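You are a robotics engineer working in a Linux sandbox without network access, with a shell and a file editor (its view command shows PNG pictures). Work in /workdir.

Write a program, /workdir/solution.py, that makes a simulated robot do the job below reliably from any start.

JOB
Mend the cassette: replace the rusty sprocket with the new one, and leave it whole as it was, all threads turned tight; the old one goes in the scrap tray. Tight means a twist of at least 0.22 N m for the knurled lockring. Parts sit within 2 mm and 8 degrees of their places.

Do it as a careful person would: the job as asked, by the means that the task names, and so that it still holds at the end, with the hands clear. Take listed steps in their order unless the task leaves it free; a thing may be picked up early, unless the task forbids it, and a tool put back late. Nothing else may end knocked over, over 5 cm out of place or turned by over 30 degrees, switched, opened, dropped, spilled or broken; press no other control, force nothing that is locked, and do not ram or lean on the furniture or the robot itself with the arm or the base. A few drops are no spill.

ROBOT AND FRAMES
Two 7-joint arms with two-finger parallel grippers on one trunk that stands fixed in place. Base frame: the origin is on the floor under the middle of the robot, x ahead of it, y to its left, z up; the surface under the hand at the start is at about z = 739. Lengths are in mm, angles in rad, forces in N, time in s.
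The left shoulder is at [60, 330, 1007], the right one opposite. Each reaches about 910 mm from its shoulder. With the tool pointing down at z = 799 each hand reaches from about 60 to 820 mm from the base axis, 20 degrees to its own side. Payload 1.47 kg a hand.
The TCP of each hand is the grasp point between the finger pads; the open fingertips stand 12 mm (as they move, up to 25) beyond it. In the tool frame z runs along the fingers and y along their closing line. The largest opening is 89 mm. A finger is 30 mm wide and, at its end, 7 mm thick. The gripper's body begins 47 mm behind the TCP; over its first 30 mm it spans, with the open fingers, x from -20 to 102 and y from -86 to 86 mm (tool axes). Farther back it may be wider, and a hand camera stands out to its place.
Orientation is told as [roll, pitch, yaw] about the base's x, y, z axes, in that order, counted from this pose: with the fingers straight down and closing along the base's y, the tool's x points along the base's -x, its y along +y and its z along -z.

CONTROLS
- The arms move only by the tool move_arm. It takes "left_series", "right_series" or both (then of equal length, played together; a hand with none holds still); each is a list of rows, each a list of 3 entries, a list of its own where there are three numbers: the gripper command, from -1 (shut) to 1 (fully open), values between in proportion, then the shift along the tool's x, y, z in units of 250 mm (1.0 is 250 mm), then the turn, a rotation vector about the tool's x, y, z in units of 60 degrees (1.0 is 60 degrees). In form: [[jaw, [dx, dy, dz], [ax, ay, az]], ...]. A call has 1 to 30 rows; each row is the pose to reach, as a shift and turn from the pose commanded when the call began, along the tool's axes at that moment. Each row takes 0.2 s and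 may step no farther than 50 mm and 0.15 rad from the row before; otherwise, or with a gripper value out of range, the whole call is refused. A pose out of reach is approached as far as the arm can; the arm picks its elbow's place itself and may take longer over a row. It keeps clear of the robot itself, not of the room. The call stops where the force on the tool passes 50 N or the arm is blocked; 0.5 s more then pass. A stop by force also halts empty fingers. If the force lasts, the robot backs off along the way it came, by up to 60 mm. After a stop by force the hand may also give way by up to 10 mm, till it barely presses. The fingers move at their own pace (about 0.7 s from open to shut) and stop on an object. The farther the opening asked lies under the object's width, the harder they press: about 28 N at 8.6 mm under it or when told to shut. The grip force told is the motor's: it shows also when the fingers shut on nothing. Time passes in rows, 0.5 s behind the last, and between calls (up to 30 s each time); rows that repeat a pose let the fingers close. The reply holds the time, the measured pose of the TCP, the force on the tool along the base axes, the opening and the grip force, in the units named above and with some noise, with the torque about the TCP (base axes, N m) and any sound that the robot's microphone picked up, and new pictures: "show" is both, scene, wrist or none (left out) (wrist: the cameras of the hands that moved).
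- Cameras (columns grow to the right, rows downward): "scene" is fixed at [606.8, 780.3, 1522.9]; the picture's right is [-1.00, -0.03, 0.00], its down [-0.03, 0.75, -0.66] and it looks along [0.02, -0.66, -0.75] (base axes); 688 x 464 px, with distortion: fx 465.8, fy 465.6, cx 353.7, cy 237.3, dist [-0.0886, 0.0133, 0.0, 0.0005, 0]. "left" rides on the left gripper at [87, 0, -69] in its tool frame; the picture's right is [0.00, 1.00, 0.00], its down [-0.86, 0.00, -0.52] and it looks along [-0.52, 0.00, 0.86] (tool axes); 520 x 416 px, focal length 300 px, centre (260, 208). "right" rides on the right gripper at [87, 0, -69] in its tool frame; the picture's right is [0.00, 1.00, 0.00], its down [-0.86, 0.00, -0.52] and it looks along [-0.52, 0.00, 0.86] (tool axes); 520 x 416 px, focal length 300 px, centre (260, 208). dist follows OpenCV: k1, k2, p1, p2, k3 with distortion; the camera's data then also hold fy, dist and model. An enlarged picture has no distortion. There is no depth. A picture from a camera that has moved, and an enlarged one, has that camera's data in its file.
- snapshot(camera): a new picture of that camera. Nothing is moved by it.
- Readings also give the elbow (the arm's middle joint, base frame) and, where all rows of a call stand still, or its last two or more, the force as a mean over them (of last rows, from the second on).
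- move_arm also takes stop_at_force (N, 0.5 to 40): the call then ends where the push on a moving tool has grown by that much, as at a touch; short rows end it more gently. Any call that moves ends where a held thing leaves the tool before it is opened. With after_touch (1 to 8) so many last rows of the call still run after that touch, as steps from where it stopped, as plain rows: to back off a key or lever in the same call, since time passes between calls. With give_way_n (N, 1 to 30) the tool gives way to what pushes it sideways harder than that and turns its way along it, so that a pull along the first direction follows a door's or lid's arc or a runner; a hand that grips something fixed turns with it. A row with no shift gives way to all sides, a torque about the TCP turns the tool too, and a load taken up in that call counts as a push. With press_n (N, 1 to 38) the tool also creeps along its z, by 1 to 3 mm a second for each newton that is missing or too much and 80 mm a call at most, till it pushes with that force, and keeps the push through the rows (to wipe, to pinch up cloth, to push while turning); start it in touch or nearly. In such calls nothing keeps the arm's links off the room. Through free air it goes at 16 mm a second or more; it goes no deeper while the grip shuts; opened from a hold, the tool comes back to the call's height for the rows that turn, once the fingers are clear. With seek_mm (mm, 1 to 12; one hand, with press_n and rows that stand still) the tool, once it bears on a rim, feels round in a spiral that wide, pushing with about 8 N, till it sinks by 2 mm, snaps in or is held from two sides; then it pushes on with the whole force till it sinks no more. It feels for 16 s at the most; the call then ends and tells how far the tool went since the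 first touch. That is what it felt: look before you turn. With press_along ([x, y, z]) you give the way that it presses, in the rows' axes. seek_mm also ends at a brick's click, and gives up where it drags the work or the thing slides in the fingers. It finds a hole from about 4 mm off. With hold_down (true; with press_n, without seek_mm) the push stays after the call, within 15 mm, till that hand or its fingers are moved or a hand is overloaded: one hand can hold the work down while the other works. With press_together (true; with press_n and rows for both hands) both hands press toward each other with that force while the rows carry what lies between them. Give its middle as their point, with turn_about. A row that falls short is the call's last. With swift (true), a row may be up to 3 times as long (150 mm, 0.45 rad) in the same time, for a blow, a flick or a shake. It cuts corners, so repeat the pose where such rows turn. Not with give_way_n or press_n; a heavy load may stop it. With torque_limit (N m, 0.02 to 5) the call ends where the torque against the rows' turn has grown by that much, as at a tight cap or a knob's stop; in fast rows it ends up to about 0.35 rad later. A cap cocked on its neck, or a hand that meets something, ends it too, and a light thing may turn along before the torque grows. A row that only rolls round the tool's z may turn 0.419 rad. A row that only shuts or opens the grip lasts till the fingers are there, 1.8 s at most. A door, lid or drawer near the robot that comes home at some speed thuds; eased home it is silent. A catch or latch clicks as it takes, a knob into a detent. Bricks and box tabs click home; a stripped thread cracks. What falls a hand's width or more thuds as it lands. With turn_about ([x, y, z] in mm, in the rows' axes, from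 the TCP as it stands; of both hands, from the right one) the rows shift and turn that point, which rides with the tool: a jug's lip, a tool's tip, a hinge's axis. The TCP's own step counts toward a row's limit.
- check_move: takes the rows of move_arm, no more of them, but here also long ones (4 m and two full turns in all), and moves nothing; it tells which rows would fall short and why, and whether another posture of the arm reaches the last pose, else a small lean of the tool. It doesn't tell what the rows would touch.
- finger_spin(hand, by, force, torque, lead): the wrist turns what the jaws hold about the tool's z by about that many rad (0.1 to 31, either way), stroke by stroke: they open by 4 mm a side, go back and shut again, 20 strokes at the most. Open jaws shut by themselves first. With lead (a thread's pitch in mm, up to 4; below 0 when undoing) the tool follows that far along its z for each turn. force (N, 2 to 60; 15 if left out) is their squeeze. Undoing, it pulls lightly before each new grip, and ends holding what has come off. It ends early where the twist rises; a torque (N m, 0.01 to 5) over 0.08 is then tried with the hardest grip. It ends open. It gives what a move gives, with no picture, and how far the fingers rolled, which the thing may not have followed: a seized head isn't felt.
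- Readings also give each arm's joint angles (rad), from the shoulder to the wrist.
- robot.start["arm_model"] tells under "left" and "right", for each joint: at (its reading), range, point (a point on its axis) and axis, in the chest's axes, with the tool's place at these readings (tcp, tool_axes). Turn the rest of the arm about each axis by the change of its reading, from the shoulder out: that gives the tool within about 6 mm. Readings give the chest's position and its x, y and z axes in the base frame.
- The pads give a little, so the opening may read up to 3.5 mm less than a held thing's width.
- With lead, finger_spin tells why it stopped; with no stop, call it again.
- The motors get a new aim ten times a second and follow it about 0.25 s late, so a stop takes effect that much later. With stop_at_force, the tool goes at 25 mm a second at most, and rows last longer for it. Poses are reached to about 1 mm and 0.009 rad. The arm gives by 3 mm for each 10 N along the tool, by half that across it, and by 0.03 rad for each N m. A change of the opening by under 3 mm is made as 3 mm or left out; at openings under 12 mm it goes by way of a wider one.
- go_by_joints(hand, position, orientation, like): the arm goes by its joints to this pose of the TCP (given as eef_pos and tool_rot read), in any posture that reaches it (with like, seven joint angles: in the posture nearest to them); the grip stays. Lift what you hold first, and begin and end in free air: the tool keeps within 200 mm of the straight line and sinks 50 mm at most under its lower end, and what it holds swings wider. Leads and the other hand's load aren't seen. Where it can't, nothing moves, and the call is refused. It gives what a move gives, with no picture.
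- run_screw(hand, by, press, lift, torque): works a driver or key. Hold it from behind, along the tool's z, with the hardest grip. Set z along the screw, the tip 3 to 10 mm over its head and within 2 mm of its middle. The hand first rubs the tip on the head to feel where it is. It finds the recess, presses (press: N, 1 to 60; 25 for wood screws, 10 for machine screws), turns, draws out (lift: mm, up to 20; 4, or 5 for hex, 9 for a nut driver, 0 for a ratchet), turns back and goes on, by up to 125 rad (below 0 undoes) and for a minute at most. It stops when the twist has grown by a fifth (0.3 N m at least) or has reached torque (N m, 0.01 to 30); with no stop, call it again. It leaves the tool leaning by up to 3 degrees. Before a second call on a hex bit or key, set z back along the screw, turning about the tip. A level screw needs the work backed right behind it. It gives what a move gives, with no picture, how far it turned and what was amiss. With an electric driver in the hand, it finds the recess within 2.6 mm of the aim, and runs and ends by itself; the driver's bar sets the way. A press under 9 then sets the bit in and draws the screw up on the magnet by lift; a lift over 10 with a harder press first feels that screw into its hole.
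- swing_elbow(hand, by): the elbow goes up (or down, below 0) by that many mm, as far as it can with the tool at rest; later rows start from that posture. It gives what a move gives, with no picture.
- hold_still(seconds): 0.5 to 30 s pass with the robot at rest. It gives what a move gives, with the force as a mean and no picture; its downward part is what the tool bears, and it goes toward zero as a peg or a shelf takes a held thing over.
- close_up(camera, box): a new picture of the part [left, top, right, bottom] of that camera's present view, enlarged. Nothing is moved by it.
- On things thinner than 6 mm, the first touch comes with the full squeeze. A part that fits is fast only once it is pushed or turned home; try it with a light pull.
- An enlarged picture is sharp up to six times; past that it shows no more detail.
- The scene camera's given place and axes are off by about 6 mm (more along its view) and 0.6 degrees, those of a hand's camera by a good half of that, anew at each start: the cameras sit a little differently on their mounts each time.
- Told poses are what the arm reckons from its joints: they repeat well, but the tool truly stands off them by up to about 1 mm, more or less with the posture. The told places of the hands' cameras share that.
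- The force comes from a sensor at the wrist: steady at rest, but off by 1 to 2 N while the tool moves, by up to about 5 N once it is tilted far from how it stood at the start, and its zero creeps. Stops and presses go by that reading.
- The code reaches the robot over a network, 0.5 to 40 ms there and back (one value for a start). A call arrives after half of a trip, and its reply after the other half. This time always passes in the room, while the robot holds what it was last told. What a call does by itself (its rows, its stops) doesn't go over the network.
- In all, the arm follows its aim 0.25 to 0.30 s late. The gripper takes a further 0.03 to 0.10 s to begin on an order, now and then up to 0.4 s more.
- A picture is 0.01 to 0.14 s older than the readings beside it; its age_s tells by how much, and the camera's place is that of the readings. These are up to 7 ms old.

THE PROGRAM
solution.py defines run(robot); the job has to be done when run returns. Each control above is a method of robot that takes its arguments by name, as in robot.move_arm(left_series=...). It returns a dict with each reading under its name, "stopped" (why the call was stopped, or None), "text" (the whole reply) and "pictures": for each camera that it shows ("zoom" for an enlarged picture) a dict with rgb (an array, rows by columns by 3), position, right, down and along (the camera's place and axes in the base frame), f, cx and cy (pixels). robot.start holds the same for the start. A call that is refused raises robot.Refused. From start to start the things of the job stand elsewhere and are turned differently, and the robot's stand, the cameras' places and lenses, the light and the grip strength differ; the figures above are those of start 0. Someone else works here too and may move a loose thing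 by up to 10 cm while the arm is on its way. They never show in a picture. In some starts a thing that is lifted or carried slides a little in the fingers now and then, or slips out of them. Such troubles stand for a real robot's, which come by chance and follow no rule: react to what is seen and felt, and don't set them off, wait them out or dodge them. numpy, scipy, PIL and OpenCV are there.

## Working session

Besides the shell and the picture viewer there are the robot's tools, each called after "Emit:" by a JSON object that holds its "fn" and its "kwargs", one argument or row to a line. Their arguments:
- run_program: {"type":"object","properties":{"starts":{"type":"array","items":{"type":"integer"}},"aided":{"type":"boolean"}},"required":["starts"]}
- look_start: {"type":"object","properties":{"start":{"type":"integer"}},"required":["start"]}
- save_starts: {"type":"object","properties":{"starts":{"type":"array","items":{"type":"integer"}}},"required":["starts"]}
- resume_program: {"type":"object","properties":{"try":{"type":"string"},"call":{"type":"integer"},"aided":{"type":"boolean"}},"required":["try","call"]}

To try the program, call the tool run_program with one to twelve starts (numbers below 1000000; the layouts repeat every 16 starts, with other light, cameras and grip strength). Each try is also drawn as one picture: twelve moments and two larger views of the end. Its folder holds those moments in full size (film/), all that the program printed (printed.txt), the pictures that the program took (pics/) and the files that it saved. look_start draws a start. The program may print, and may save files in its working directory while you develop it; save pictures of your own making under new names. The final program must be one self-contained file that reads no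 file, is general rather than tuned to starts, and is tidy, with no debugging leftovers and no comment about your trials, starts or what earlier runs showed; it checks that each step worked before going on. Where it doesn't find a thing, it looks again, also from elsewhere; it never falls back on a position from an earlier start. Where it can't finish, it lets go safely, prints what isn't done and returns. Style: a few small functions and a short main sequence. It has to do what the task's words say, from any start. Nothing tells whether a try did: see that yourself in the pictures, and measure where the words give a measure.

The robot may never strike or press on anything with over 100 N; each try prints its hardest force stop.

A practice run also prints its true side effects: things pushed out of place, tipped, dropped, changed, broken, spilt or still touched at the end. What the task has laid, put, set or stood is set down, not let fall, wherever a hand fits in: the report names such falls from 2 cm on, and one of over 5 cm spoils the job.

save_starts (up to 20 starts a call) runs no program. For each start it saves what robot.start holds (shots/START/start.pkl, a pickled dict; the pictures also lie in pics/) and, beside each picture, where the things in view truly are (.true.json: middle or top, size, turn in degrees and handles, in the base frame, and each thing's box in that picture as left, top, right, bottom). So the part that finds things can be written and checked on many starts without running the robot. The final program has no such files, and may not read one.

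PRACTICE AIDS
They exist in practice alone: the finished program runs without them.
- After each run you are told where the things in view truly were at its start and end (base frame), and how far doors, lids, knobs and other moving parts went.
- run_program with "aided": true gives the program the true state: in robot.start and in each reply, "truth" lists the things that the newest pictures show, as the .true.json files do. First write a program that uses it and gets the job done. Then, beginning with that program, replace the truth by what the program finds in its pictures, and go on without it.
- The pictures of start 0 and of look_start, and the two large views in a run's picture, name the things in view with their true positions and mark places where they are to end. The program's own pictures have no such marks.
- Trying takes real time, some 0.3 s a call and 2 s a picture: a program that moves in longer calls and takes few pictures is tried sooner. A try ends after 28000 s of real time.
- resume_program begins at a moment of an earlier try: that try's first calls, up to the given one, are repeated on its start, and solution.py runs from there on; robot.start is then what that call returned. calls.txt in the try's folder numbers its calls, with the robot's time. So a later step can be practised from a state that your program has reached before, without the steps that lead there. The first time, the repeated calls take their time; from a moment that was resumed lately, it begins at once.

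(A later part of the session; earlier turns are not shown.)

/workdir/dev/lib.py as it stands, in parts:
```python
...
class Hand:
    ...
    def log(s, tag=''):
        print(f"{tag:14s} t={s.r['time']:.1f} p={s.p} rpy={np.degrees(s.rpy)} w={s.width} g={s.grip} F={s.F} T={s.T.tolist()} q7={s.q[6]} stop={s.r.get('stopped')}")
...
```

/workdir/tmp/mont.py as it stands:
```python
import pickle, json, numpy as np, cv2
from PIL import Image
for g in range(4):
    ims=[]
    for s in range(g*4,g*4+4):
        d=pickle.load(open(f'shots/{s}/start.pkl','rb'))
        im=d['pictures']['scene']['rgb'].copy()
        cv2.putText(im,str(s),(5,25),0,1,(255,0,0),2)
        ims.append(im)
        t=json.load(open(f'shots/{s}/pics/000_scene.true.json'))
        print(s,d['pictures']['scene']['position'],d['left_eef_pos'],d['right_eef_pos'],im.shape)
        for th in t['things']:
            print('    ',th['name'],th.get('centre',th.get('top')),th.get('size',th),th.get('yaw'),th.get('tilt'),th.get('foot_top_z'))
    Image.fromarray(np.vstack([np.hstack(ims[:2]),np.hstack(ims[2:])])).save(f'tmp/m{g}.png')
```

```bash
cd /workdir && ls && ls dev tmp runs && cat dev/lib.py && cat mont.py pm.py
```

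```text
dev
mont.py
pics
pm.py
runs
shots
solution.py
start0
tmp
dev:
e1.py
e2.py
e3.py
e4.py
e5.py
e6.py
e7.py
e8.py
e9.py
lib.py

runs:
002_start5
003_start5
004_start5
005_start5
006_start5
007_start5
008_start5
009_start5
010_start5
011_start5
012_start5
013_start5

tmp:
a.png
b.png
c1.py
cal5.npy
g1.py
g2.py
m0.png
m1.png
m2.png
m3.png
mont.py
import numpy as np, cv2, pickle, json
from scipy.spatial.transform import Rotation as Rot
from PIL import Image
np.set_printoptions(precision=2, suppress=True, linewidth=200)
DOWN = np.diag([-1.0, 1.0, -1.0])
def ori(yaw=0.0, pitch=0.0, roll=0.0):
    return Rot.from_euler('xyz', [roll, pitch, yaw]).as_matrix() @ DOWN
class Hand:
    def __init__(s, robot, side='left'):
        s.robot, s.side = robot, side
        s.take(robot.start)
        s.jaw = 1.0 if s.width > 85 else (s.width/44.5-1 if s.grip < 3 else -1.0)
        s.cp, s.cR = s.p.copy(), s.R.copy()
    def take(s, r):
        s.r = r
        if s.side+'_eef_pos' in r:
            s.p = np.array(r[s.side+'_eef_pos'], float)
            s.rpy = np.array(r[s.side+'_tool_rot'])
            s.R = Rot.from_euler('xyz', s.rpy).as_matrix() @ DOWN
            s.width = r[s.side+'_width']; s.grip = r[s.side+'_grasp_force']
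            s.F = np.array(r[s.side+'_wrist_force']); s.T = np.array(r[s.side+'_torque'])
            s.q = np.array(r[s.side+'_joint angles'])
        return r
    def log(s, tag=''):
        print(f"{tag:14s} t={s.r['time']:.1f} p={s.p} rpy={np.degrees(s.rpy)} w={s.width} g={s.grip} F={s.F} T={s.T.tolist()} q7={s.q[6]} stop={s.r.get('stopped')}")
    def move(s, p=None, R=None, width=None, step=40., astep=.14, hold=0, **kw):
        p = s.cp if p is None else np.array(p, float); R = s.cR if R is None else R
        if width is not None: s.jaw = float(np.clip(width/44.5-1, -1, 1))
        while True:
            d = s.cR.T @ (p-s.cp); a = Rot.from_matrix(s.cR.T @ R).as_rotvec()
            n = max(1, int(np.ceil(max(np.linalg.norm(d)/step, np.linalg.norm(a)/astep))))
            m = min(n, 30-hold)
            rows = [[s.jaw, (d*i/n/250).tolist(), (a*i/n/(np.pi/3)).tolist()] for i in range(1, m+1)]
            if m == n: rows += [rows[-1]]*hold
            r = s.take(s.robot.move_arm(**{s.side+'_series': rows}, **kw))
            if r['stopped'] or 'press_n' in kw or 'give_way_n' in kw:
                s.cp, s.cR = s.p.copy(), s.R.copy(); return r
            s.cp, s.cR = s.cp+s.cR@d*m/n, s.cR@Rot.from_rotvec(a*m/n).as_matrix()
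            if m == n: return r
    def sync(s): s.cp, s.cR = s.p.copy(), s.R.copy()
    def snap(s, name=None):
        r = s.robot.snapshot(camera=s.side); s.pic = r['pictures'][s.side]
        s.truth = r.get('truth')
        if name: save(name, s.pic, s, r)
        return s.pic
    def cam(s):
        c = s.robot.start['pictures'].get(s.side) if s.robot.start.get('pictures') else None
        return dict(position=s.p+s.R@[86.4,0,-69], right=s.R@[0,1,0], down=s.R@[-.8562,0,-.5166], along=s.R@[-.5166,0,.8562], f=300, cx=260, cy=208)
    def zoom(s, P, half, name=None):
        c = s.cam(); u = proj(c, P); z = (np.array(P)-c['position'])@c['along']; h = half*c['f']/z
        box = [u[0]-h*1.25, u[1]-h, u[0]+h*1.25, u[1]+h]
        box = [int(round(x)) for x in np.clip(box, 0, [520,416,520,416])]
        r = s.robot.close_up(camera=s.side, box=box); s.truth = r.get('truth')
        if name: save(name, r['pictures']['zoom'], s, r)
        return r['pictures']['zoom']
def save(name, pic, h, r):
    pickle.dump(dict(pic=pic, p=h.p, R=h.R, width=h.width, truth=r.get('truth')), open(name+'.pkl', 'wb'))
def proj(c, P):
    d = np.asarray(P, float)-c['position']; z = d@c['along']
    return np.stack([c['cx']+c['f']*(d@c['right'])/z, c['cy']+c['f']*(d@c['down'])/z], -1)
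def things(t):
    if isinstance(t, dict):
        if 'things' in t: return t['things']
        return [x for v in t.values() for x in things(v)]
    return t or []
def thing(t, name):
    for x in things(t):
        if x['name'] == name: return x
def tip(w): return 12+np.sqrt(55**2-(35.465-(88.9-w)/2)**2)-42.04
def extra(r):
    return [l for l in r['text'].split('\n') if not l.startswith(('left_','right_','chest','time'))]
def fine(h, p, R=None, tol=(.25,.25,.25), n=10):
    p = np.array(p, float); rng = np.random.default_rng(0)
    h.move(p, R, hold=2, step=25)
    for i in range(n):
        e = p-h.p
        if np.all(np.abs(e) <= tol): break
        h.move(h.cp+np.where(np.abs(e)>tol, e*rng.uniform(.5,1.), 0), hold=1)
    print('   fine', i, h.p-p)
def show(h, *names):
    for x in things(h.truth):
        if any(n in x['name'] for n in names): print('     ', x['name'], x['centre'], x['yaw'], x['tilt'], x['foot_top_z'])
def topview(h, P, yaw, half, name, dist=165):
    R = Rot.from_euler('z',yaw).as_matrix()@ori(0,.543)
    h.move(np.array(P)+[0,0,dist]-R@[86.6,-1.4,-69], R, hold=4); h.zoom(P, half, name)
import sys, numpy as np, cv2
# mont.py out ncols scale files...
out, nc, sc, fs = sys.argv[1], int(sys.argv[2]), float(sys.argv[3]), sys.argv[4:]
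ims=[cv2.imread(f) for f in fs]
ims=[cv2.resize(i,None,fx=sc,fy=sc,interpolation=cv2.INTER_AREA if sc<1 else cv2.INTER_CUBIC) for i in ims]
H=max(i.shape[0] for i in ims); W=max(i.shape[1] for i in ims)
nr=(len(ims)+nc-1)//nc
M=np.zeros((nr*H,nc*W,3),np.uint8)
for k,(i,f) in enumerate(zip(ims,fs)):
    p=f.split('/'); lab=(p[1].split('_')[-1]+' ' if p[0]=='runs' else '')+p[-1][:-4]
    cv2.putText(i,lab,(3,14),0,.45,(0,255,255),1)
    M[k//nc*H:k//nc*H+i.shape[0],k%nc*W:k%nc*W+i.shape[1]]=i
cv2.imwrite(out,M)
import sys, pickle, cv2, numpy as np
out,nc,sc,R=sys.argv[1],int(sys.argv[2]),float(sys.argv[3]),sys.argv[4]
ims=[]
for n in sys.argv[5:]:
    i=cv2.resize(pickle.load(open(f'{R}/{n}.pkl','rb'))['pic']['rgb'][...,::-1].copy(),None,fx=sc,fy=sc,interpolation=cv2.INTER_AREA); cv2.putText(i,n,(3,14),0,.45,(0,255,255),1); ims.append(i)
H=max(i.shape[0] for i in ims); W=max(i.shape[1] for i in ims); M=np.zeros(((len(ims)+nc-1)//nc*H,nc*W,3),np.uint8)
for k,i in enumerate(ims): M[k//nc*H:k//nc*H+i.shape[0],k%nc*W:k%nc*W+i.shape[1]]=i
cv2.imwrite(out,M)
```

```bash
cd /workdir && cat tmp/c1.py tmp/g1.py tmp/g2.py; cat dev/e9.py; cat shots/5/pics/*left*.true.json | head -150
```

```text
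import sys; sys.path.insert(0,'dev')
from lib import *
from scipy.optimize import least_squares
from scipy.ndimage import map_coordinates, gaussian_filter
def fix(c, d):
    A = np.stack([c['right'],c['down'],c['along']],1); B = A@Rot.from_rotvec(d[3:]).as_matrix()
    return dict(c, position=c['position']+A@d[:3], right=B[:,0], down=B[:,1], along=B[:,2])
def back(c, uv, z):
    r = c['along']+(uv[...,:1]-c['cx'])/c['f']*c['right']+(uv[...,1:]-c['cy'])/c['f']*c['down']
    return c['position']+r*((z-c['position'][2])/r[...,2:])
V=[pickle.load(open(f'runs/005_start5/calz{k}.pkl','rb')) for k in range(5)]+[pickle.load(open(f'runs/002_start5/{k}.pkl','rb')) for k in 'd']+[pickle.load(open(f'runs/003_start5/{k}.pkl','rb')) for k in 'ab']
x=np.array([681,86,843,11.5,0,0,0,0,0,0.])
t=np.linspace(0,2*np.pi,180,endpoint=False); U=np.stack([np.cos(t),np.sin(t),0*t],1)
for w in (4,1.5,.8):
    E=[]
    for v in V:
        c=fix(v['pic'],x[4:]); g=gaussian_filter(np.log(v['pic']['rgb'].mean(2)+8),1.2)
        s=np.arange(-w,w,.04); P=x[:3]+U[:,None]*(x[3]+s)[None,:,None]; uv=proj(c,P)
        I=map_coordinates(g,[uv[...,1]-.5,uv[...,0]-.5],order=1); d=np.gradient(gaussian_filter(I,(0,2)),axis=1); k=d.argmax(1)
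        E.append(uv[np.arange(len(k)),k])
    def res(x, split=False):
        o=[np.linalg.norm((back(fix(v['pic'],x[4:]),e,x[2])-x[:3]),axis=1)-x[3] for v,e in zip(V,E)]
        if split: return o
        return np.concatenate(o+[x[4:7]/3*1.,x[7:]/.006*1.,[(x[2]-843)*10]])
    x=least_squares(res,x,loss='soft_l1',f_scale=.2,x_scale=[1]*7+[.01]*3).x
    print(x[:7],np.degrees(x[7:]))
for o in res(x,True):
    m=np.abs(o)<.5
    print(np.linalg.lstsq(np.c_[U[:,:2],np.ones(180)][m],o[m],rcond=None)[0], np.std(o[m]).round(2), m.mean())
np.save('tmp/cal5.npy',x)
f=pickle.load(open('runs/002_start5/f.pkl','rb'))
print(back(fix(f['pic'],x[4:]),np.array([[260,157.],[144,171],[35,187],[273,248],[176,259]]),764))
v=V[0]; print(v['R'].T@(v['pic']['position']-v['p']), v['R'].T@v['pic']['along'])
import sys; sys.path.insert(0,'dev')
from lib import *
from scipy.optimize import least_squares
from scipy.ndimage import map_coordinates, gaussian_filter
x=np.load('tmp/cal5.npy')
def fix(c, d=x[4:]):
    A = np.stack([c['right'],c['down'],c['along']],1); B = A@Rot.from_rotvec(d[3:]).as_matrix()
    return dict(c, position=c['position']+A@d[:3], right=B[:,0], down=B[:,1], along=B[:,2])
def polar(c,C,yaw,r0,r1,dr=.05,da=.25):
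    t=np.radians(np.arange(0,360,da)+yaw); r=np.arange(r0,r1,dr)
    P=np.array(C)+np.stack([np.cos(t),np.sin(t),0*t],1)[None]*r[:,None,None]
    uv=proj(c,P).astype(np.float32)-.5
    return cv2.remap(c['rgb'],uv[...,0],uv[...,1],cv2.INTER_LINEAR), r, t
L=lambda r,n: fix(pickle.load(open(f'runs/{r}_start5/{n}.pkl','rb'))['pic'])
if __name__=='__main__':
  out=[]
  for r_,n,C,yaw,r0,r1 in (('006','t12_top',[544,40,744.6],-82,14,28),('006','t13_top',[541,-45,744.6],-81,14,30),('006','t14_top',[541,-135,744.6],-82,14,32),('006','s2_top',[471,-89,746],-82,15,22)):
    c=L(r_,n); C=np.array(C,float)
    for it in range(4):
        I,r,t=polar(c,C,yaw,r0-2,r1); I=I.astype(float); m=(I[...,1]-I[...,0])<5
        e=r[m.argmax(0)]; lo=e<np.percentile(e,45)+(.5 if it<2 else .15) if n!='s2_top' and it>0 else e>0
        s=np.linalg.lstsq(np.c_[np.cos(t),np.sin(t),1+0*t][lo],e[lo],rcond=None)[0]; C[:2]+=s[:2]
    o=r[len(r)-1-(m&(I.sum(2)>0))[::-1].argmax(0)]
    print(n,C,'bore',s[2],np.percentile(e,[10,40,60,80,90]),'outer',np.percentile(o,[5,10,50,95,99]))
    if n in('t12_top','t14_top'):
        g=(e>s[2]+.55).astype(int); g=cv2.medianBlur(g.astype(np.uint8)[None].repeat(9,0),9)[4].astype(int); print(np.nonzero(np.diff(g))[0]*.25, g[0])
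    if n in('t12_top','t13_top'):
        N=int(n[1:3]); ph=(np.arange(1440)*.25*N/360)%1
        print([round(float(np.median(o[np.abs((ph-p+.5)%1-.5)<.012])),2) for p in np.arange(0,1,.025)])
    out.append(polar(c,C,yaw,r0,r1,.08)[0])
  out.append(polar(L('002','h'),[593.9,414.7,762],-32,14,32,.08)[0])
  out.append(polar(L('006','baretop'),[680.93,85.93,838],-82,13,21,.05)[0])
  Image.fromarray(np.vstack(out)).save('tmp/a.png')
import sys; sys.path.insert(0,'tmp')
from g1 import *
def ortho(c,C,yaw,half,res):
    a=np.arange(-half,half,res); X,Y=np.meshgrid(a,a); y=np.radians(yaw)
    P=np.array(C)+np.stack([X*np.cos(y)-Y*np.sin(y),X*np.sin(y)+Y*np.cos(y),0*X],-1)
    uv=proj(c,P).astype(np.float32)-.5
    I=cv2.remap(c['rgb'],uv[...,0],uv[...,1],cv2.INTER_LINEAR); I=(255*(I/255)**.7).astype(np.uint8)
    n=len(a)//2; I[n,::4]=255; I[::4,n]=255
    return I
C=[680.93,85.93]
r1=[ortho(L('005',n),C+[z],-82,80,.4) for n,z in (('cal0',763),('cal2',763),('cal3',763),('cal4',763))]
r2=[ortho(L('005',n),C+[z],-82,60,.3) for n,z in (('cal0',806),('cal2',806),('cal3',806),('cal4',806))]
r3=[ortho(L('006','peg'),[618.3,231.6,764],-82,30,.15),ortho(L('006','peg'),[618.3,231.6,760.3],-82,30,.15),ortho(L('006','barez'),C+[838],-82,20,.1),ortho(L('006','baretop'),C+[838],-82,20,.1)]
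Image.fromarray(np.vstack([np.hstack(r) for r in (r1,r2,r3)])).save('tmp/a.png')
def run(robot):
    robot.start = robot.hold_still(seconds=.5)
    h = Hand(robot); h.log()
    h.move(width=47); h.move(R=ori(2.3), astep=.4, hold=1); h.move(width=0); h.log('grip')
    y=h.rpy[2]
    for k in range(14):
        h.move(R=ori(y-.08*(k+1)), astep=.03, hold=3); h.log('tight%d'%k); 
        print([e for e in extra(h.r) if 'allow' not in e and 'mean' not in e])
    h.snap(); show(h,'lock','stand')
    h.move(width=47); h.move(width=0)
    for d in (3,6,9,12):
        h.move(h.cp+[-3,0,0], step=1, hold=2); h.log('push'); h.snap(); show(h,'stand')
{"time_s": 0.0, "things": [{"name": "riveted sprocket cluster", "centre": [681.0, 86.0, 811.0], "size": [98.0, 98.0, 15.0], "yaw": -82.0, "tilt": 0, "foot_top_z": [804.0, 819.0], "box": [148, 268, 213, 314]}, {"name": "sixteen tooth sprocket", "centre": [681.0, 86.0, 820.0], "size": [67.0, 67.0, 2.0], "yaw": -82.0, "tilt": 0, "foot_top_z": [819.0, 821.0], "box": [156, 283, 201, 312]}, {"name": "new sprocket", "centre": [594.0, 415.0, 761.0], "size": [59.0, 59.0, 2.0], "yaw": -32.0, "tilt": 0, "foot_top_z": [760.0, 762.0], "box": [373, 214, 413, 247]}, {"name": "thirteen tooth sprocket", "centre": [681.0, 86.0, 829.0], "size": [55.0, 55.0, 2.0], "yaw": -82.0, "tilt": 0, "foot_top_z": [829.0, 830.0], "box": [158, 291, 196, 313]}, {"name": "spacer ring", "centre": [681.0, 86.0, 832.0], "size": [40.0, 40.0, 3.0], "yaw": -82.0, "tilt": 0, "foot_top_z": [830.0, 833.0]}, {"name": "twelve tooth sprocket", "centre": [681.0, 86.0, 834.0], "size": [51.0, 51.0, 2.0], "yaw": -82.0, "tilt": 0, "foot_top_z": [833.0, 835.0], "box": [158, 294, 194, 315]}, {"name": "knurled lockring", "centre": [681.0, 86.0, 838.0], "size": [39.0, 39.0, 10.0], "yaw": -114.0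, "tilt": 0, "foot_top_z": [833.0, 843.0], "box": [161, 299, 190, 321]}, {"name": "rusty sprocket", "centre": [681.0, 86.0, 824.0], "size": [59.0, 59.0, 2.0], "yaw": -82.0, "tilt": 0, "foot_top_z": [824.0, 825.0], "box": [158, 287, 198, 308]}, {"name": "scrap", "top": [749.0, -67.0, 746.0], "size": [127.0, 115.0], "yaw": -79.0}, {"name": "sprocket board", "centre": [652.0, 329.0, 753.0], "size": [278.0, 180.0, 21.0], "yaw": -82.0, "tilt": 0, "foot_top_z": [743.0, 764.0], "box": [240, 197, 424, 301]}, {"name": "cassette stand", "centre": [681.0, 86.0, 790.0], "size": [138.0, 119.0, 95.0], "yaw": -82.0, "tilt": 0, "foot_top_z": [743.0, 838.0], "box": [136, 235, 234, 312]}]}
```

```bash
cd /workdir && python3 pm.py tmp/a.png 3 1 runs/005_start5 cal0 calz0 calz2 held hub0 parked; python3 mont.py tmp/b.png 4 0.75 $(for i in 0 1 2 3 4 5 6 7 8 9 10 11 12 13 14 15; do ls shots/$i/pics/*left.png; done)
```

```text
(no output)
```

View /workdir/tmp/a.png

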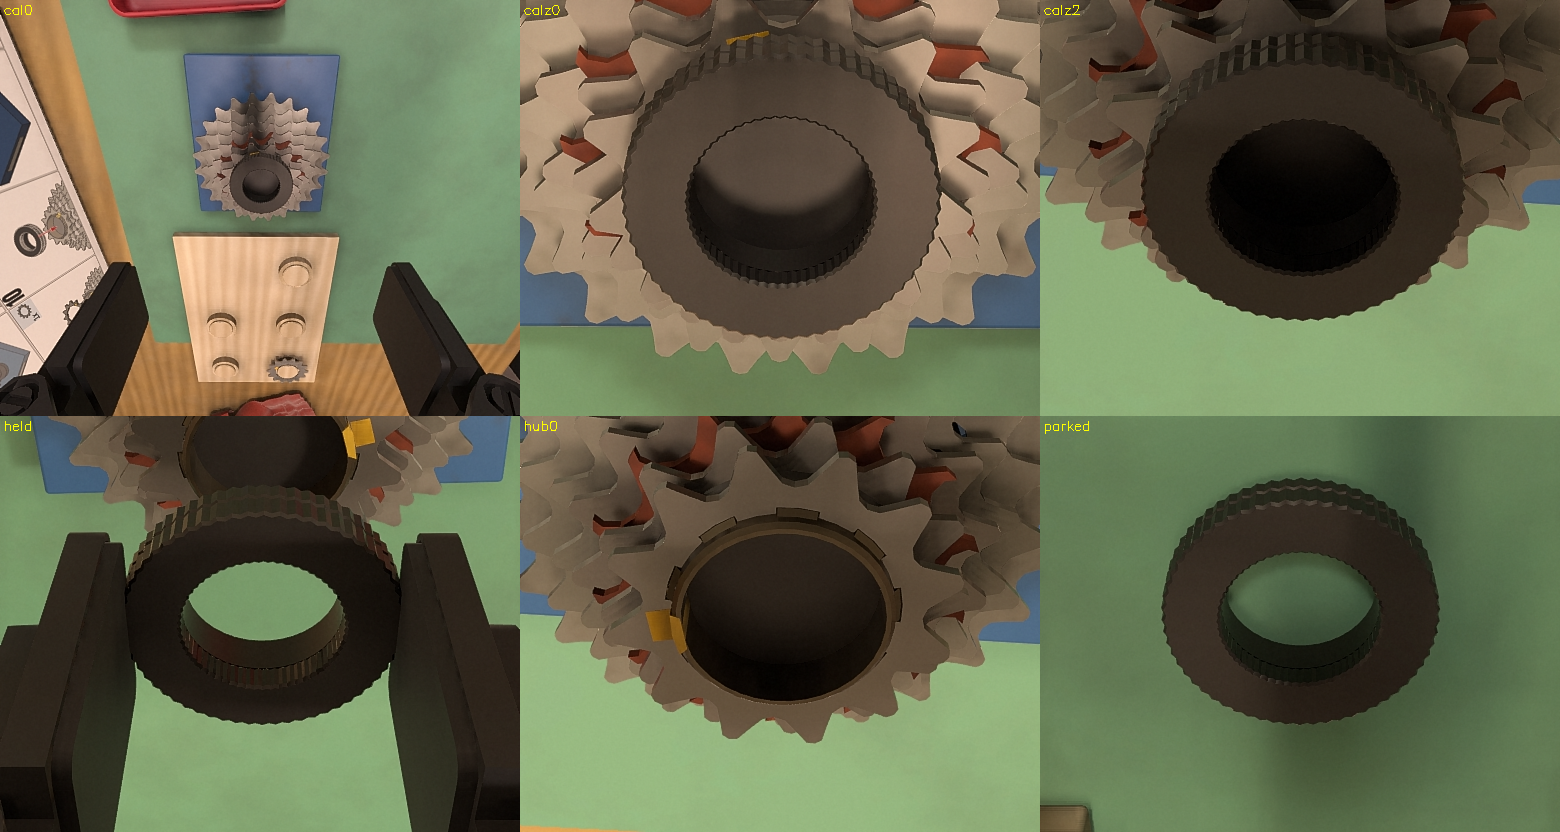

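View /workdir/tmp/b.png

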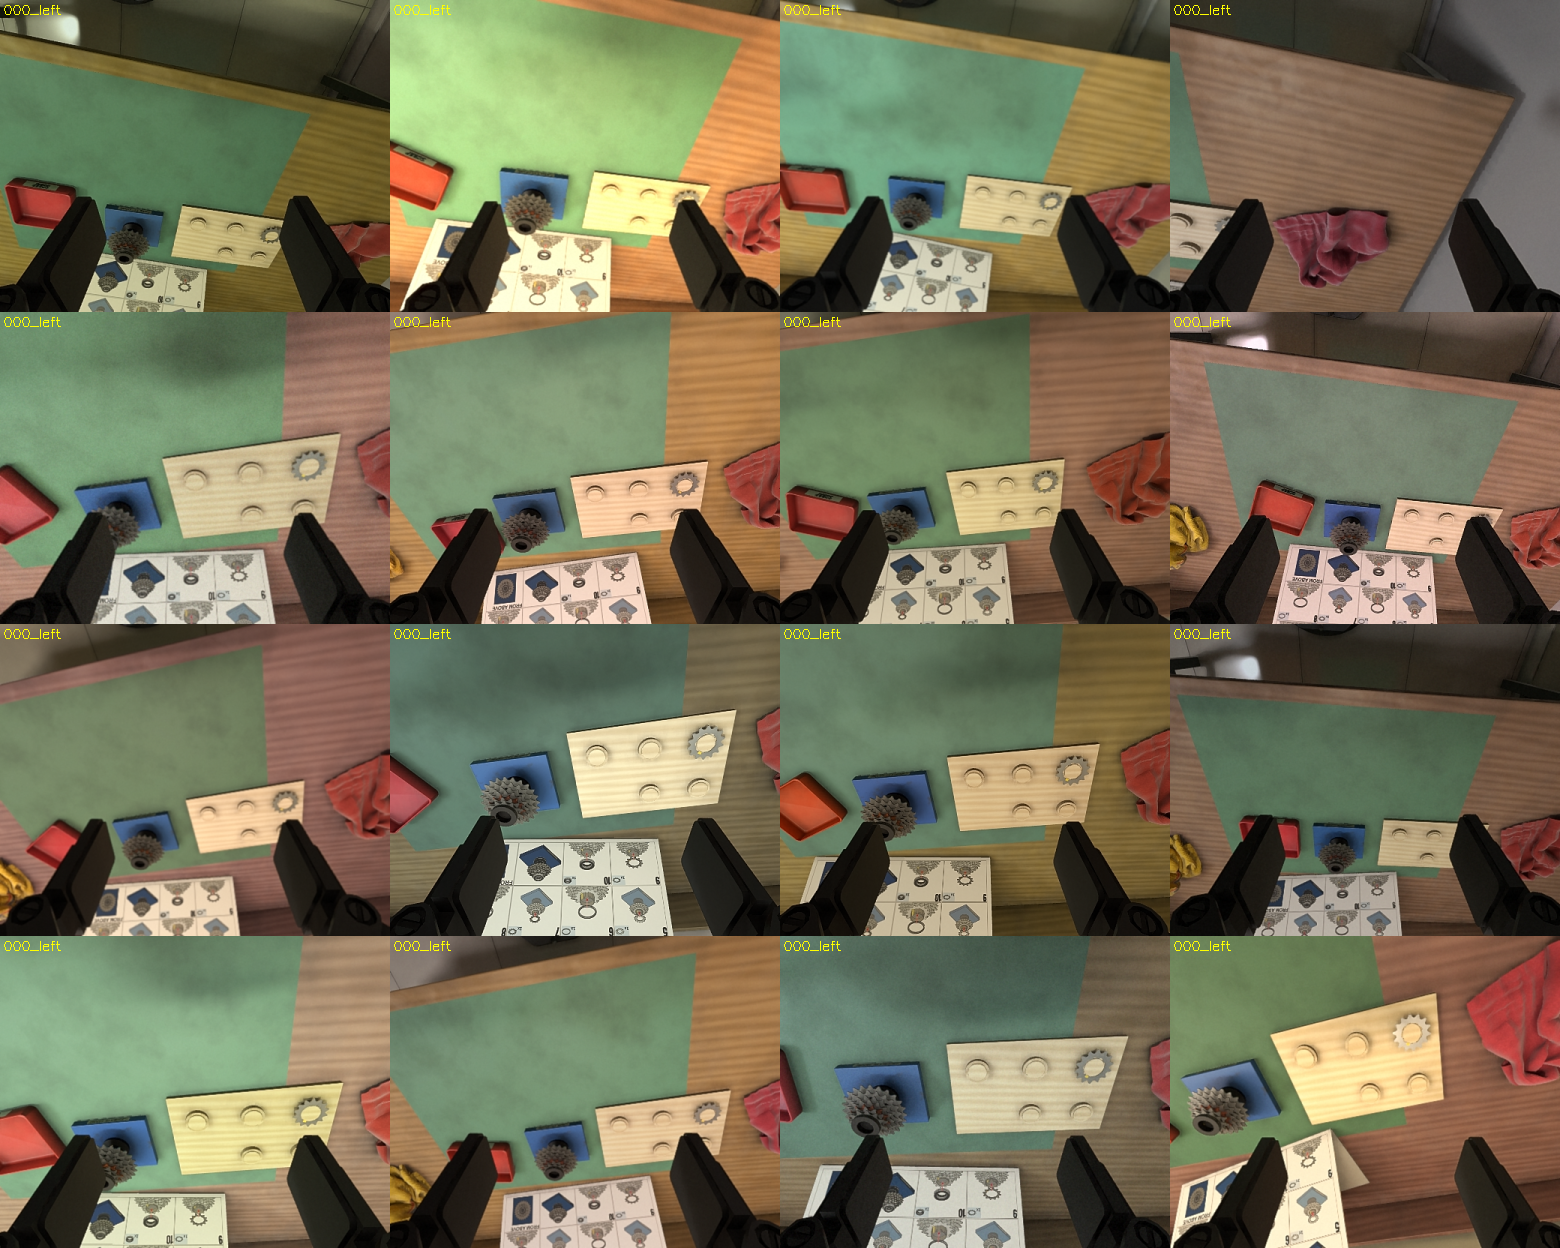

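View /workdir/start0/pics/000_scene.png

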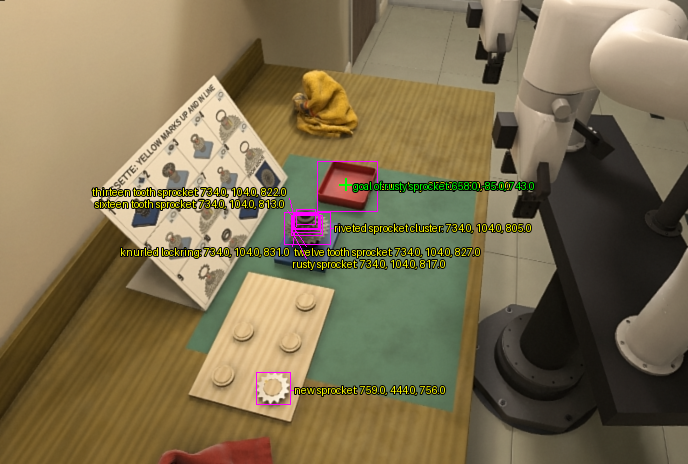

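```bash
mkdir -p /workdir/src && cd /workdir && cat > src/a_head.py <<'EOF'
"""Mend the cassette: swap the rusty sprocket for the new one and tighten the lockring again.

The left arm does the job. Its hand camera finds each part by fitting the part's edges to a
picture; heights are checked by touch. Lengths are in mm, angles in rad, forces in N.
"""
from dataclasses import dataclass

import cv2
import numpy as np
from scipy.ndimage import uniform_filter1d
from scipy.optimize import least_squares
from scipy.spatial.transform import Rotation

DEG = np.pi / 180
UP = np.array([0.0, 0.0, 1.0])
FINGERS_DOWN = np.diag([-1.0, 1.0, -1.0])


class Trouble(Exception):
    """A step did not work."""


# ---------------------------------------------------------------- geometry

def turn(vector):
    return Rotation.from_rotvec(vector).as_matrix()


def wrap(angle, period=2 * np.pi):
    return (angle + period / 2) % period - period / 2


def heading(angle):
    return np.stack([np.cos(angle), np.sin(angle), np.zeros_like(angle)], -1)


@dataclass
class Pose:
    p: np.ndarray
    R: np.ndarray

    def __matmul__(self, other):
        return Pose(self.p + self.R @ other.p, self.R @ other.R)

    def inverse(self):
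        return Pose(-self.R.T @ self.p, self.R.T)

    def apply(self, points):
        return self.p + points @ self.R.T

    def moved(self, shift, rotation=(0, 0, 0)):
        return Pose(self.p + shift, turn(rotation) @ self.R)

    @property
    def yaw(self):
        return np.arctan2(-self.R[0, 1], self.R[1, 1])

    @property
    def tilt(self):
        return np.arccos(min(1.0, abs(self.R[2, 2])))


def level(position, yaw=0.0):
    return Pose(np.array(position, float), turn(yaw * UP))


def downward(position, yaw, pitch=0.0):
    return Pose(np.array(position, float), turn(yaw * UP) @ turn([0, pitch, 0]) @ FINGERS_DOWN)


EOF
cat > src/b_shapes.py <<'EOF'
# ---------------------------------------------------------------- shapes
# Nominal sizes; the common scale of the parts is measured at each start.

ANGLES = np.arange(0, 360, 0.25) * DEG
MARK_ANGLE = 12.5 * DEG         # of the yellow mark, from the tooth gap that is a sprocket's x axis
SPROCKET, SPACER, LOCKRING = 1.75, 3.1, 10.0        # thicknesses
PITCH = SPROCKET + SPACER
BASE_TOP, FIRST_SEAT, SPLINE_TOP, NOSE_TOP = 20.0, 80.85, 92.3, 95.0        # over the table
PEG_SEAT = 17.3


class Plate:
    """A flat body between two heights, with its outer and inner radius at each of ANGLES."""

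    def __init__(self, outer, inner, bottom, thickness, spacing=0.8):
        self.outer, self.inner = outer + 0 * ANGLES, inner + 0 * ANGLES
        self.bottom, self.top = bottom, bottom + thickness
        rims = [self.trace(radius, spacing) for radius in (self.outer, self.inner) if radius.any()]
        self.points, self.tangents = (np.vstack(column) for column in zip(*rims))

    @staticmethod
    def trace(radius, spacing):
        points = heading(ANGLES) * radius[:, None]
        steps = (np.roll(points, -1, 0) - np.roll(points, 1, 0)) / 2
        lengths = np.linalg.norm(steps, axis=1)
        picked = np.unique(np.cumsum(lengths) // spacing, return_index=True)[1]
        return points[picked], (steps / lengths[:, None])[picked]

    def hides(self, points, eye):
        hidden = np.zeros(len(points), bool)
        for z in np.linspace(self.bottom, self.top, 4):
            cut = points + (eye - points) * (z - points[:, 2:]) / (eye[2] - points[:, 2:])
            radius = np.hypot(cut[:, 0], cut[:, 1])
            index = np.round(np.arctan2(cut[:, 1], cut[:, 0]) / ANGLES[1]).astype(int)
            hidden |= (z > points[:, 2] + 0.1) & (radius < self.outer[index]) & (radius >= self.inner[index])
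        return hidden


def sprocket(teeth, bottom=0.0, bore=True):
    phase = np.abs(wrap(ANGLES * teeth)) / (2 * np.pi)
    outer = 6.35 / np.sin(np.pi / teeth) + np.interp(
        phase, [0, 0.1, 0.15, 0.25, 0.385, 0.5], [-3.75, -3.45, -3.05, -1.45, 1.5, 2.0])
    groove = (np.abs(wrap(ANGLES - 27.5 * DEG, 40 * DEG)) < 10 * DEG) & (np.abs(ANGLES - MARK_ANGLE) > 15 * DEG)
    return [Plate(outer, np.where(groove, 17.25, 16.28) * bore, bottom, SPROCKET)]


def spacer(bottom=0.0):
    return [Plate(20.55, 17.4, bottom, SPACER)]


def lockring(bottom=0.0):
    return [Plate(14.5, 11.9, bottom, 4.2), Plate(19.8, 11.9, bottom + 4.2, LOCKRING - 4.2)]


def bare_stand():
    base = 1 / np.maximum(np.abs(np.cos(ANGLES)) / 68.5, np.abs(np.sin(ANGLES)) / 58.5)
    plates = [Plate(base, 0, 0, BASE_TOP, 1.5), Plate(16.1, 14.7, FIRST_SEAT, NOSE_TOP - FIRST_SEAT)]
    for row, teeth in enumerate((16, 18, 21, 24), 1):
        plates += sprocket(teeth, FIRST_SEAT - row * PITCH, bore=False)
    return plates + spacer(FIRST_SEAT - SPACER)


def visible_edges(shape, eye):
    points = np.vstack([plate.points + z * UP for plate in shape for z in (plate.bottom, plate.top)])
    tangents = np.vstack([plate.tangents for plate in shape for _ in range(2)])
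    seen = ~np.any([plate.hides(points, eye) for plate in shape], axis=0)
    return points[seen], tangents[seen]


EOF
cat > src/c_vision.py <<'EOF'
# ---------------------------------------------------------------- vision

def sample(image, uv):
    uv = (uv - 0.5).astype(np.float32)
    return cv2.remap(image, uv[..., 0], uv[..., 1], cv2.INTER_LINEAR, borderMode=cv2.BORDER_REPLICATE)


def edge_field(image):
    """The direction of the edges as cosine and sine of the doubled angle, fading out where there is none."""
    gx, gy = (cv2.Scharr(image, cv2.CV_32F, *order) for order in ((1, 0), (0, 1)))
    xx, yy, xy = ((a * b).sum(2) for a, b in ((gx, gx), (gy, gy), (gx, gy)))
    noise = 8 * np.percentile((xx + yy)[xx + yy > 0], 25) + 0.003
    return np.dstack([yy - xx, -2 * xy]) / (xx + yy + np.float32(noise))[..., None]


class View:
    """A picture of the hand camera, with the camera's true pose and the scale of the parts."""

    def __init__(self, picture, mount, scale):
        self.told = Pose(np.array(picture["position"], float),
                         np.column_stack([picture["right"], picture["down"], picture["along"]]))
        self.camera, self.scale = self.told @ mount, scale
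        self.f, self.centre = picture["f"], np.array([picture["cx"], picture["cy"]])
        self.image = np.log(cv2.GaussianBlur(np.float32(picture["rgb"]), (0, 0), 1.0) + 20)

    def project(self, points, camera=None):
        local = (camera or self.camera).inverse().apply(points)
        return self.centre + self.f * local[..., :2] / np.maximum(local[..., 2:], 1)

    def shows(self, uv):
        return np.all((uv > 2) & (uv < np.array(self.image.shape[1::-1]) - 2), -1)

    def pixel_size(self, position):
        return self.camera.inverse().apply(position)[2] / self.f

    def flatten(self, plane, half, cell):
        """The picture laid onto a plane, and which of its cells the picture covers."""
        steps = np.arange(-half, half + 1) * cell
        x, y = np.meshgrid(steps, steps)
        uv = self.project(plane.apply(np.dstack([x, y, 0 * x])))
        blur = max(0.5 * cell / self.pixel_size(plane.p), 0.3)
        return sample(cv2.GaussianBlur(self.image, (0, 0), blur), uv), self.shows(uv)

    def edges(self, shape, pose):
        points, tangents = visible_edges(shape, pose.inverse().apply(self.camera.p) / self.scale)
        return points * self.scale, tangents

    def search(self, shape, guess, radius, turns=(0.0,)):
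        """The best score and pose of the shape, shifted in the plane of the guess and turned in it."""
        size = max(plate.outer.max() for plate in shape) * self.scale
        plane = guess @ level(max(plate.top for plate in shape) * self.scale * UP)
        cell = max(0.35, 0.7 * self.pixel_size(plane.p), (radius + size) / 350)
        half, reach = int((size + 12) / cell), int(radius / cell)
        flat, covered = self.flatten(plane, half + reach, cell)
        field = edge_field(flat) * covered[..., None]
        eye, results = plane.inverse().apply(self.camera.p), []
        for angle in turns:
            pose = guess @ level((0, 0, 0), angle)
            points, tangents = self.edges(shape, pose)
            points = (plane.inverse() @ pose).apply(points)
            cells = np.round((eye + (points - eye) * eye[2] / (eye[2] - points[:, 2:])) / cell).astype(int)
            inside = np.abs(cells).max(1) <= half
            doubled = heading(2 * (np.arctan2(tangents[:, 1], tangents[:, 0]) + angle))
            template = np.zeros((2 * half + 1, 2 * half + 1, 2), np.float32)
            np.add.at(template, (half + cells[inside, 1], half + cells[inside, 0]), doubled[inside, :2])
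            _, score, _, (i, j) = cv2.minMaxLoc(cv2.matchTemplate(field, template / len(points), cv2.TM_CCORR))
            results.append((score, pose.moved(plane.R @ [(i - reach) * cell, (j - reach) * cell, 0])))
        return max(results, key=lambda result: result[0])

    def outline(self, shape, pose):
        """The shape's edge points in view, their places in the picture and their directions there."""
        points, tangents = self.edges(shape, pose)
        uv = self.project(pose.apply(points))
        along = self.project(pose.apply(points + 0.1 * tangents)) - uv
        along /= np.linalg.norm(along, axis=1, keepdims=True)
        shown = self.shows(uv)
        return points[shown], uv[shown], along[shown]

    def match(self, shape, pose, reach):
        """Pairs each edge point with the nearest clear edge; gives the misfit as a function of the poses."""
        points, uv, along = self.outline(shape, pose)
        normals = along[:, ::-1] * [1, -1]
        offsets = np.linspace(-1, 1, 41) * max(2.0, reach / self.pixel_size(pose.apply(points.mean(0))))
        line = uv[:, None] + offsets[:, None] * normals[:, None]
        contrast = np.linalg.norm(sample(self.image, line + normals[:, None])
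                                  - sample(self.image, line - normals[:, None]), axis=2)
        peaks = contrast * (contrast >= cv2.dilate(contrast, np.ones((1, 7))))
        peaks[:, [0, -1]] = 0
        merit = peaks / (peaks + 0.06) * (1 - 0.5 * np.linspace(-1, 1, 41) ** 2)
        found = uv + offsets[merit.argmax(1), None] * normals
        weighted = normals * merit.max(1)[:, None]

        def misfit(at, camera=None, growth=1.0):
            return ((self.project(at.apply(points * growth), camera) - found) * weighted).sum(1)
        return misfit

    def refine(self, shape, pose, rise=0.05, tilt=0.0005):
        """Fits the pose to the edges; rise and tilt tell how far its height and lean may be off."""
        spread = np.array([20, 20, rise, tilt, tilt, 0.1])
        x = np.zeros(6)

        def posed(x):
            return pose.moved(*np.split(x * spread, 2))
        for reach in (1.2, 0.8, 0.5, 0.4):
            misfit = self.match(shape, posed(x), reach)
            x = least_squares(lambda x: np.r_[soften(misfit(posed(x))), 3 * x], x, max_nfev=12).x
        return posed(x)

    def score(self, shape, pose):
        """How well the shape's edges show, from 0 to 1."""
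        _, uv, along = self.outline(shape, pose)
        doubled = heading(2 * np.arctan2(along[:, 1], along[:, 0]))[:, :2]
        return (sample(edge_field(self.image), uv[None])[0] * doubled).sum() / len(self.edges(shape, pose)[0])


def soften(misfit):
    return misfit / np.sqrt(1 + np.abs(misfit) / 0.7)


EOF
cat > tmp/v.py <<'EOF'
import pickle, sys, time, json, glob
for f in ('a_head','b_shapes','c_vision'): exec(open(f'/workdir/src/{f}.py').read())
np.set_printoptions(precision=2, suppress=True, linewidth=200)
def mount_of(d): return Pose(np.array(d[:3],float), turn(d[3:]))
def draw(pic, view, shape, pose, sc=1.5, lab='', gam=.7):
    I=cv2.resize(pic['rgb'][...,::-1].copy(),None,fx=sc,fy=sc,interpolation=cv2.INTER_CUBIC)
    I=(255*(I/255)**gam).astype(np.uint8)
    if pose is not None:
        for u in view.outline(shape,pose)[1]:
            i,j=int(u[1]*sc),int(u[0]*sc); I[i,j]=(255,255,0)
    cv2.putText(I,lab,(3,14),0,.45,(0,255,255),1)
    return I
def sheet(ims,nc,out='tmp/a.png'):
    H=max(i.shape[0] for i in ims); W=max(i.shape[1] for i in ims); M=np.zeros(((len(ims)+nc-1)//nc*H,nc*W,3),np.uint8)
    for k,i in enumerate(ims): M[k//nc*H:k//nc*H+i.shape[0],k%nc*W:k%nc*W+i.shape[1]]=i
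    cv2.imwrite(out,M)
def full(n=6, lift=.4):
    s=bare_stand(); z=FIRST_SEAT
    L=[sprocket(14,z),spacer(z+SPROCKET),sprocket(13,z+PITCH),spacer(z+PITCH+SPROCKET),sprocket(12,z+2*PITCH),lockring(89.3+lift)]
    for l in L[:n]: s=s+l
    return s
EOF
cat > tmp/t1.py <<'EOF'
exec(open('tmp/v.py').read())
cal=np.load('tmp/cal5.npy'); M=mount_of(cal[4:])
ims=[]
for r,n,k in (('005','cal0',6),('005','calz0',6),('005','hub0',5),('006','barez',0)):
    pic=pickle.load(open(f'runs/{r}_start5/{n}.pkl','rb'))['pic']; v=View(pic,M,1.); s=full(k)
    t=time.time(); sc,p=v.search(s,level([683,84,743],-80*DEG),10,np.arange(-6,7,2)*DEG); t1=time.time()
    q=v.refine(s,p); print(n,round(sc,2),p.p,round(p.yaw/DEG,1),q.p,round(q.yaw/DEG,2),round(v.score(s,q),2),round(t1-t,2),round(time.time()-t1,2))
    ims.append(draw(pic,v,s,q,1.8,n))
sheet(ims,2)
EOF
python3 tmp/t1.py
```

```text
cal0 0.53 [680.79  86.31 743.  ] -82.0 [680.69  86.48 743.  ] -82.29 0.53 0.27 0.2
calz0 0.25 [680.91  85.76 743.  ] -82.0 [680.78  86.34 742.99] -82.26 0.23 0.27 0.18
hub0 0.34 [681.66  85.54 743.  ] -82.0 [681.28  85.78 742.99] -82.17 0.32 0.24 0.17
barez 0.24 [680.97  85.42 743.  ] -82.0 [680.72  85.71 743.  ] -82.03 0.18 0.18 0.09
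```

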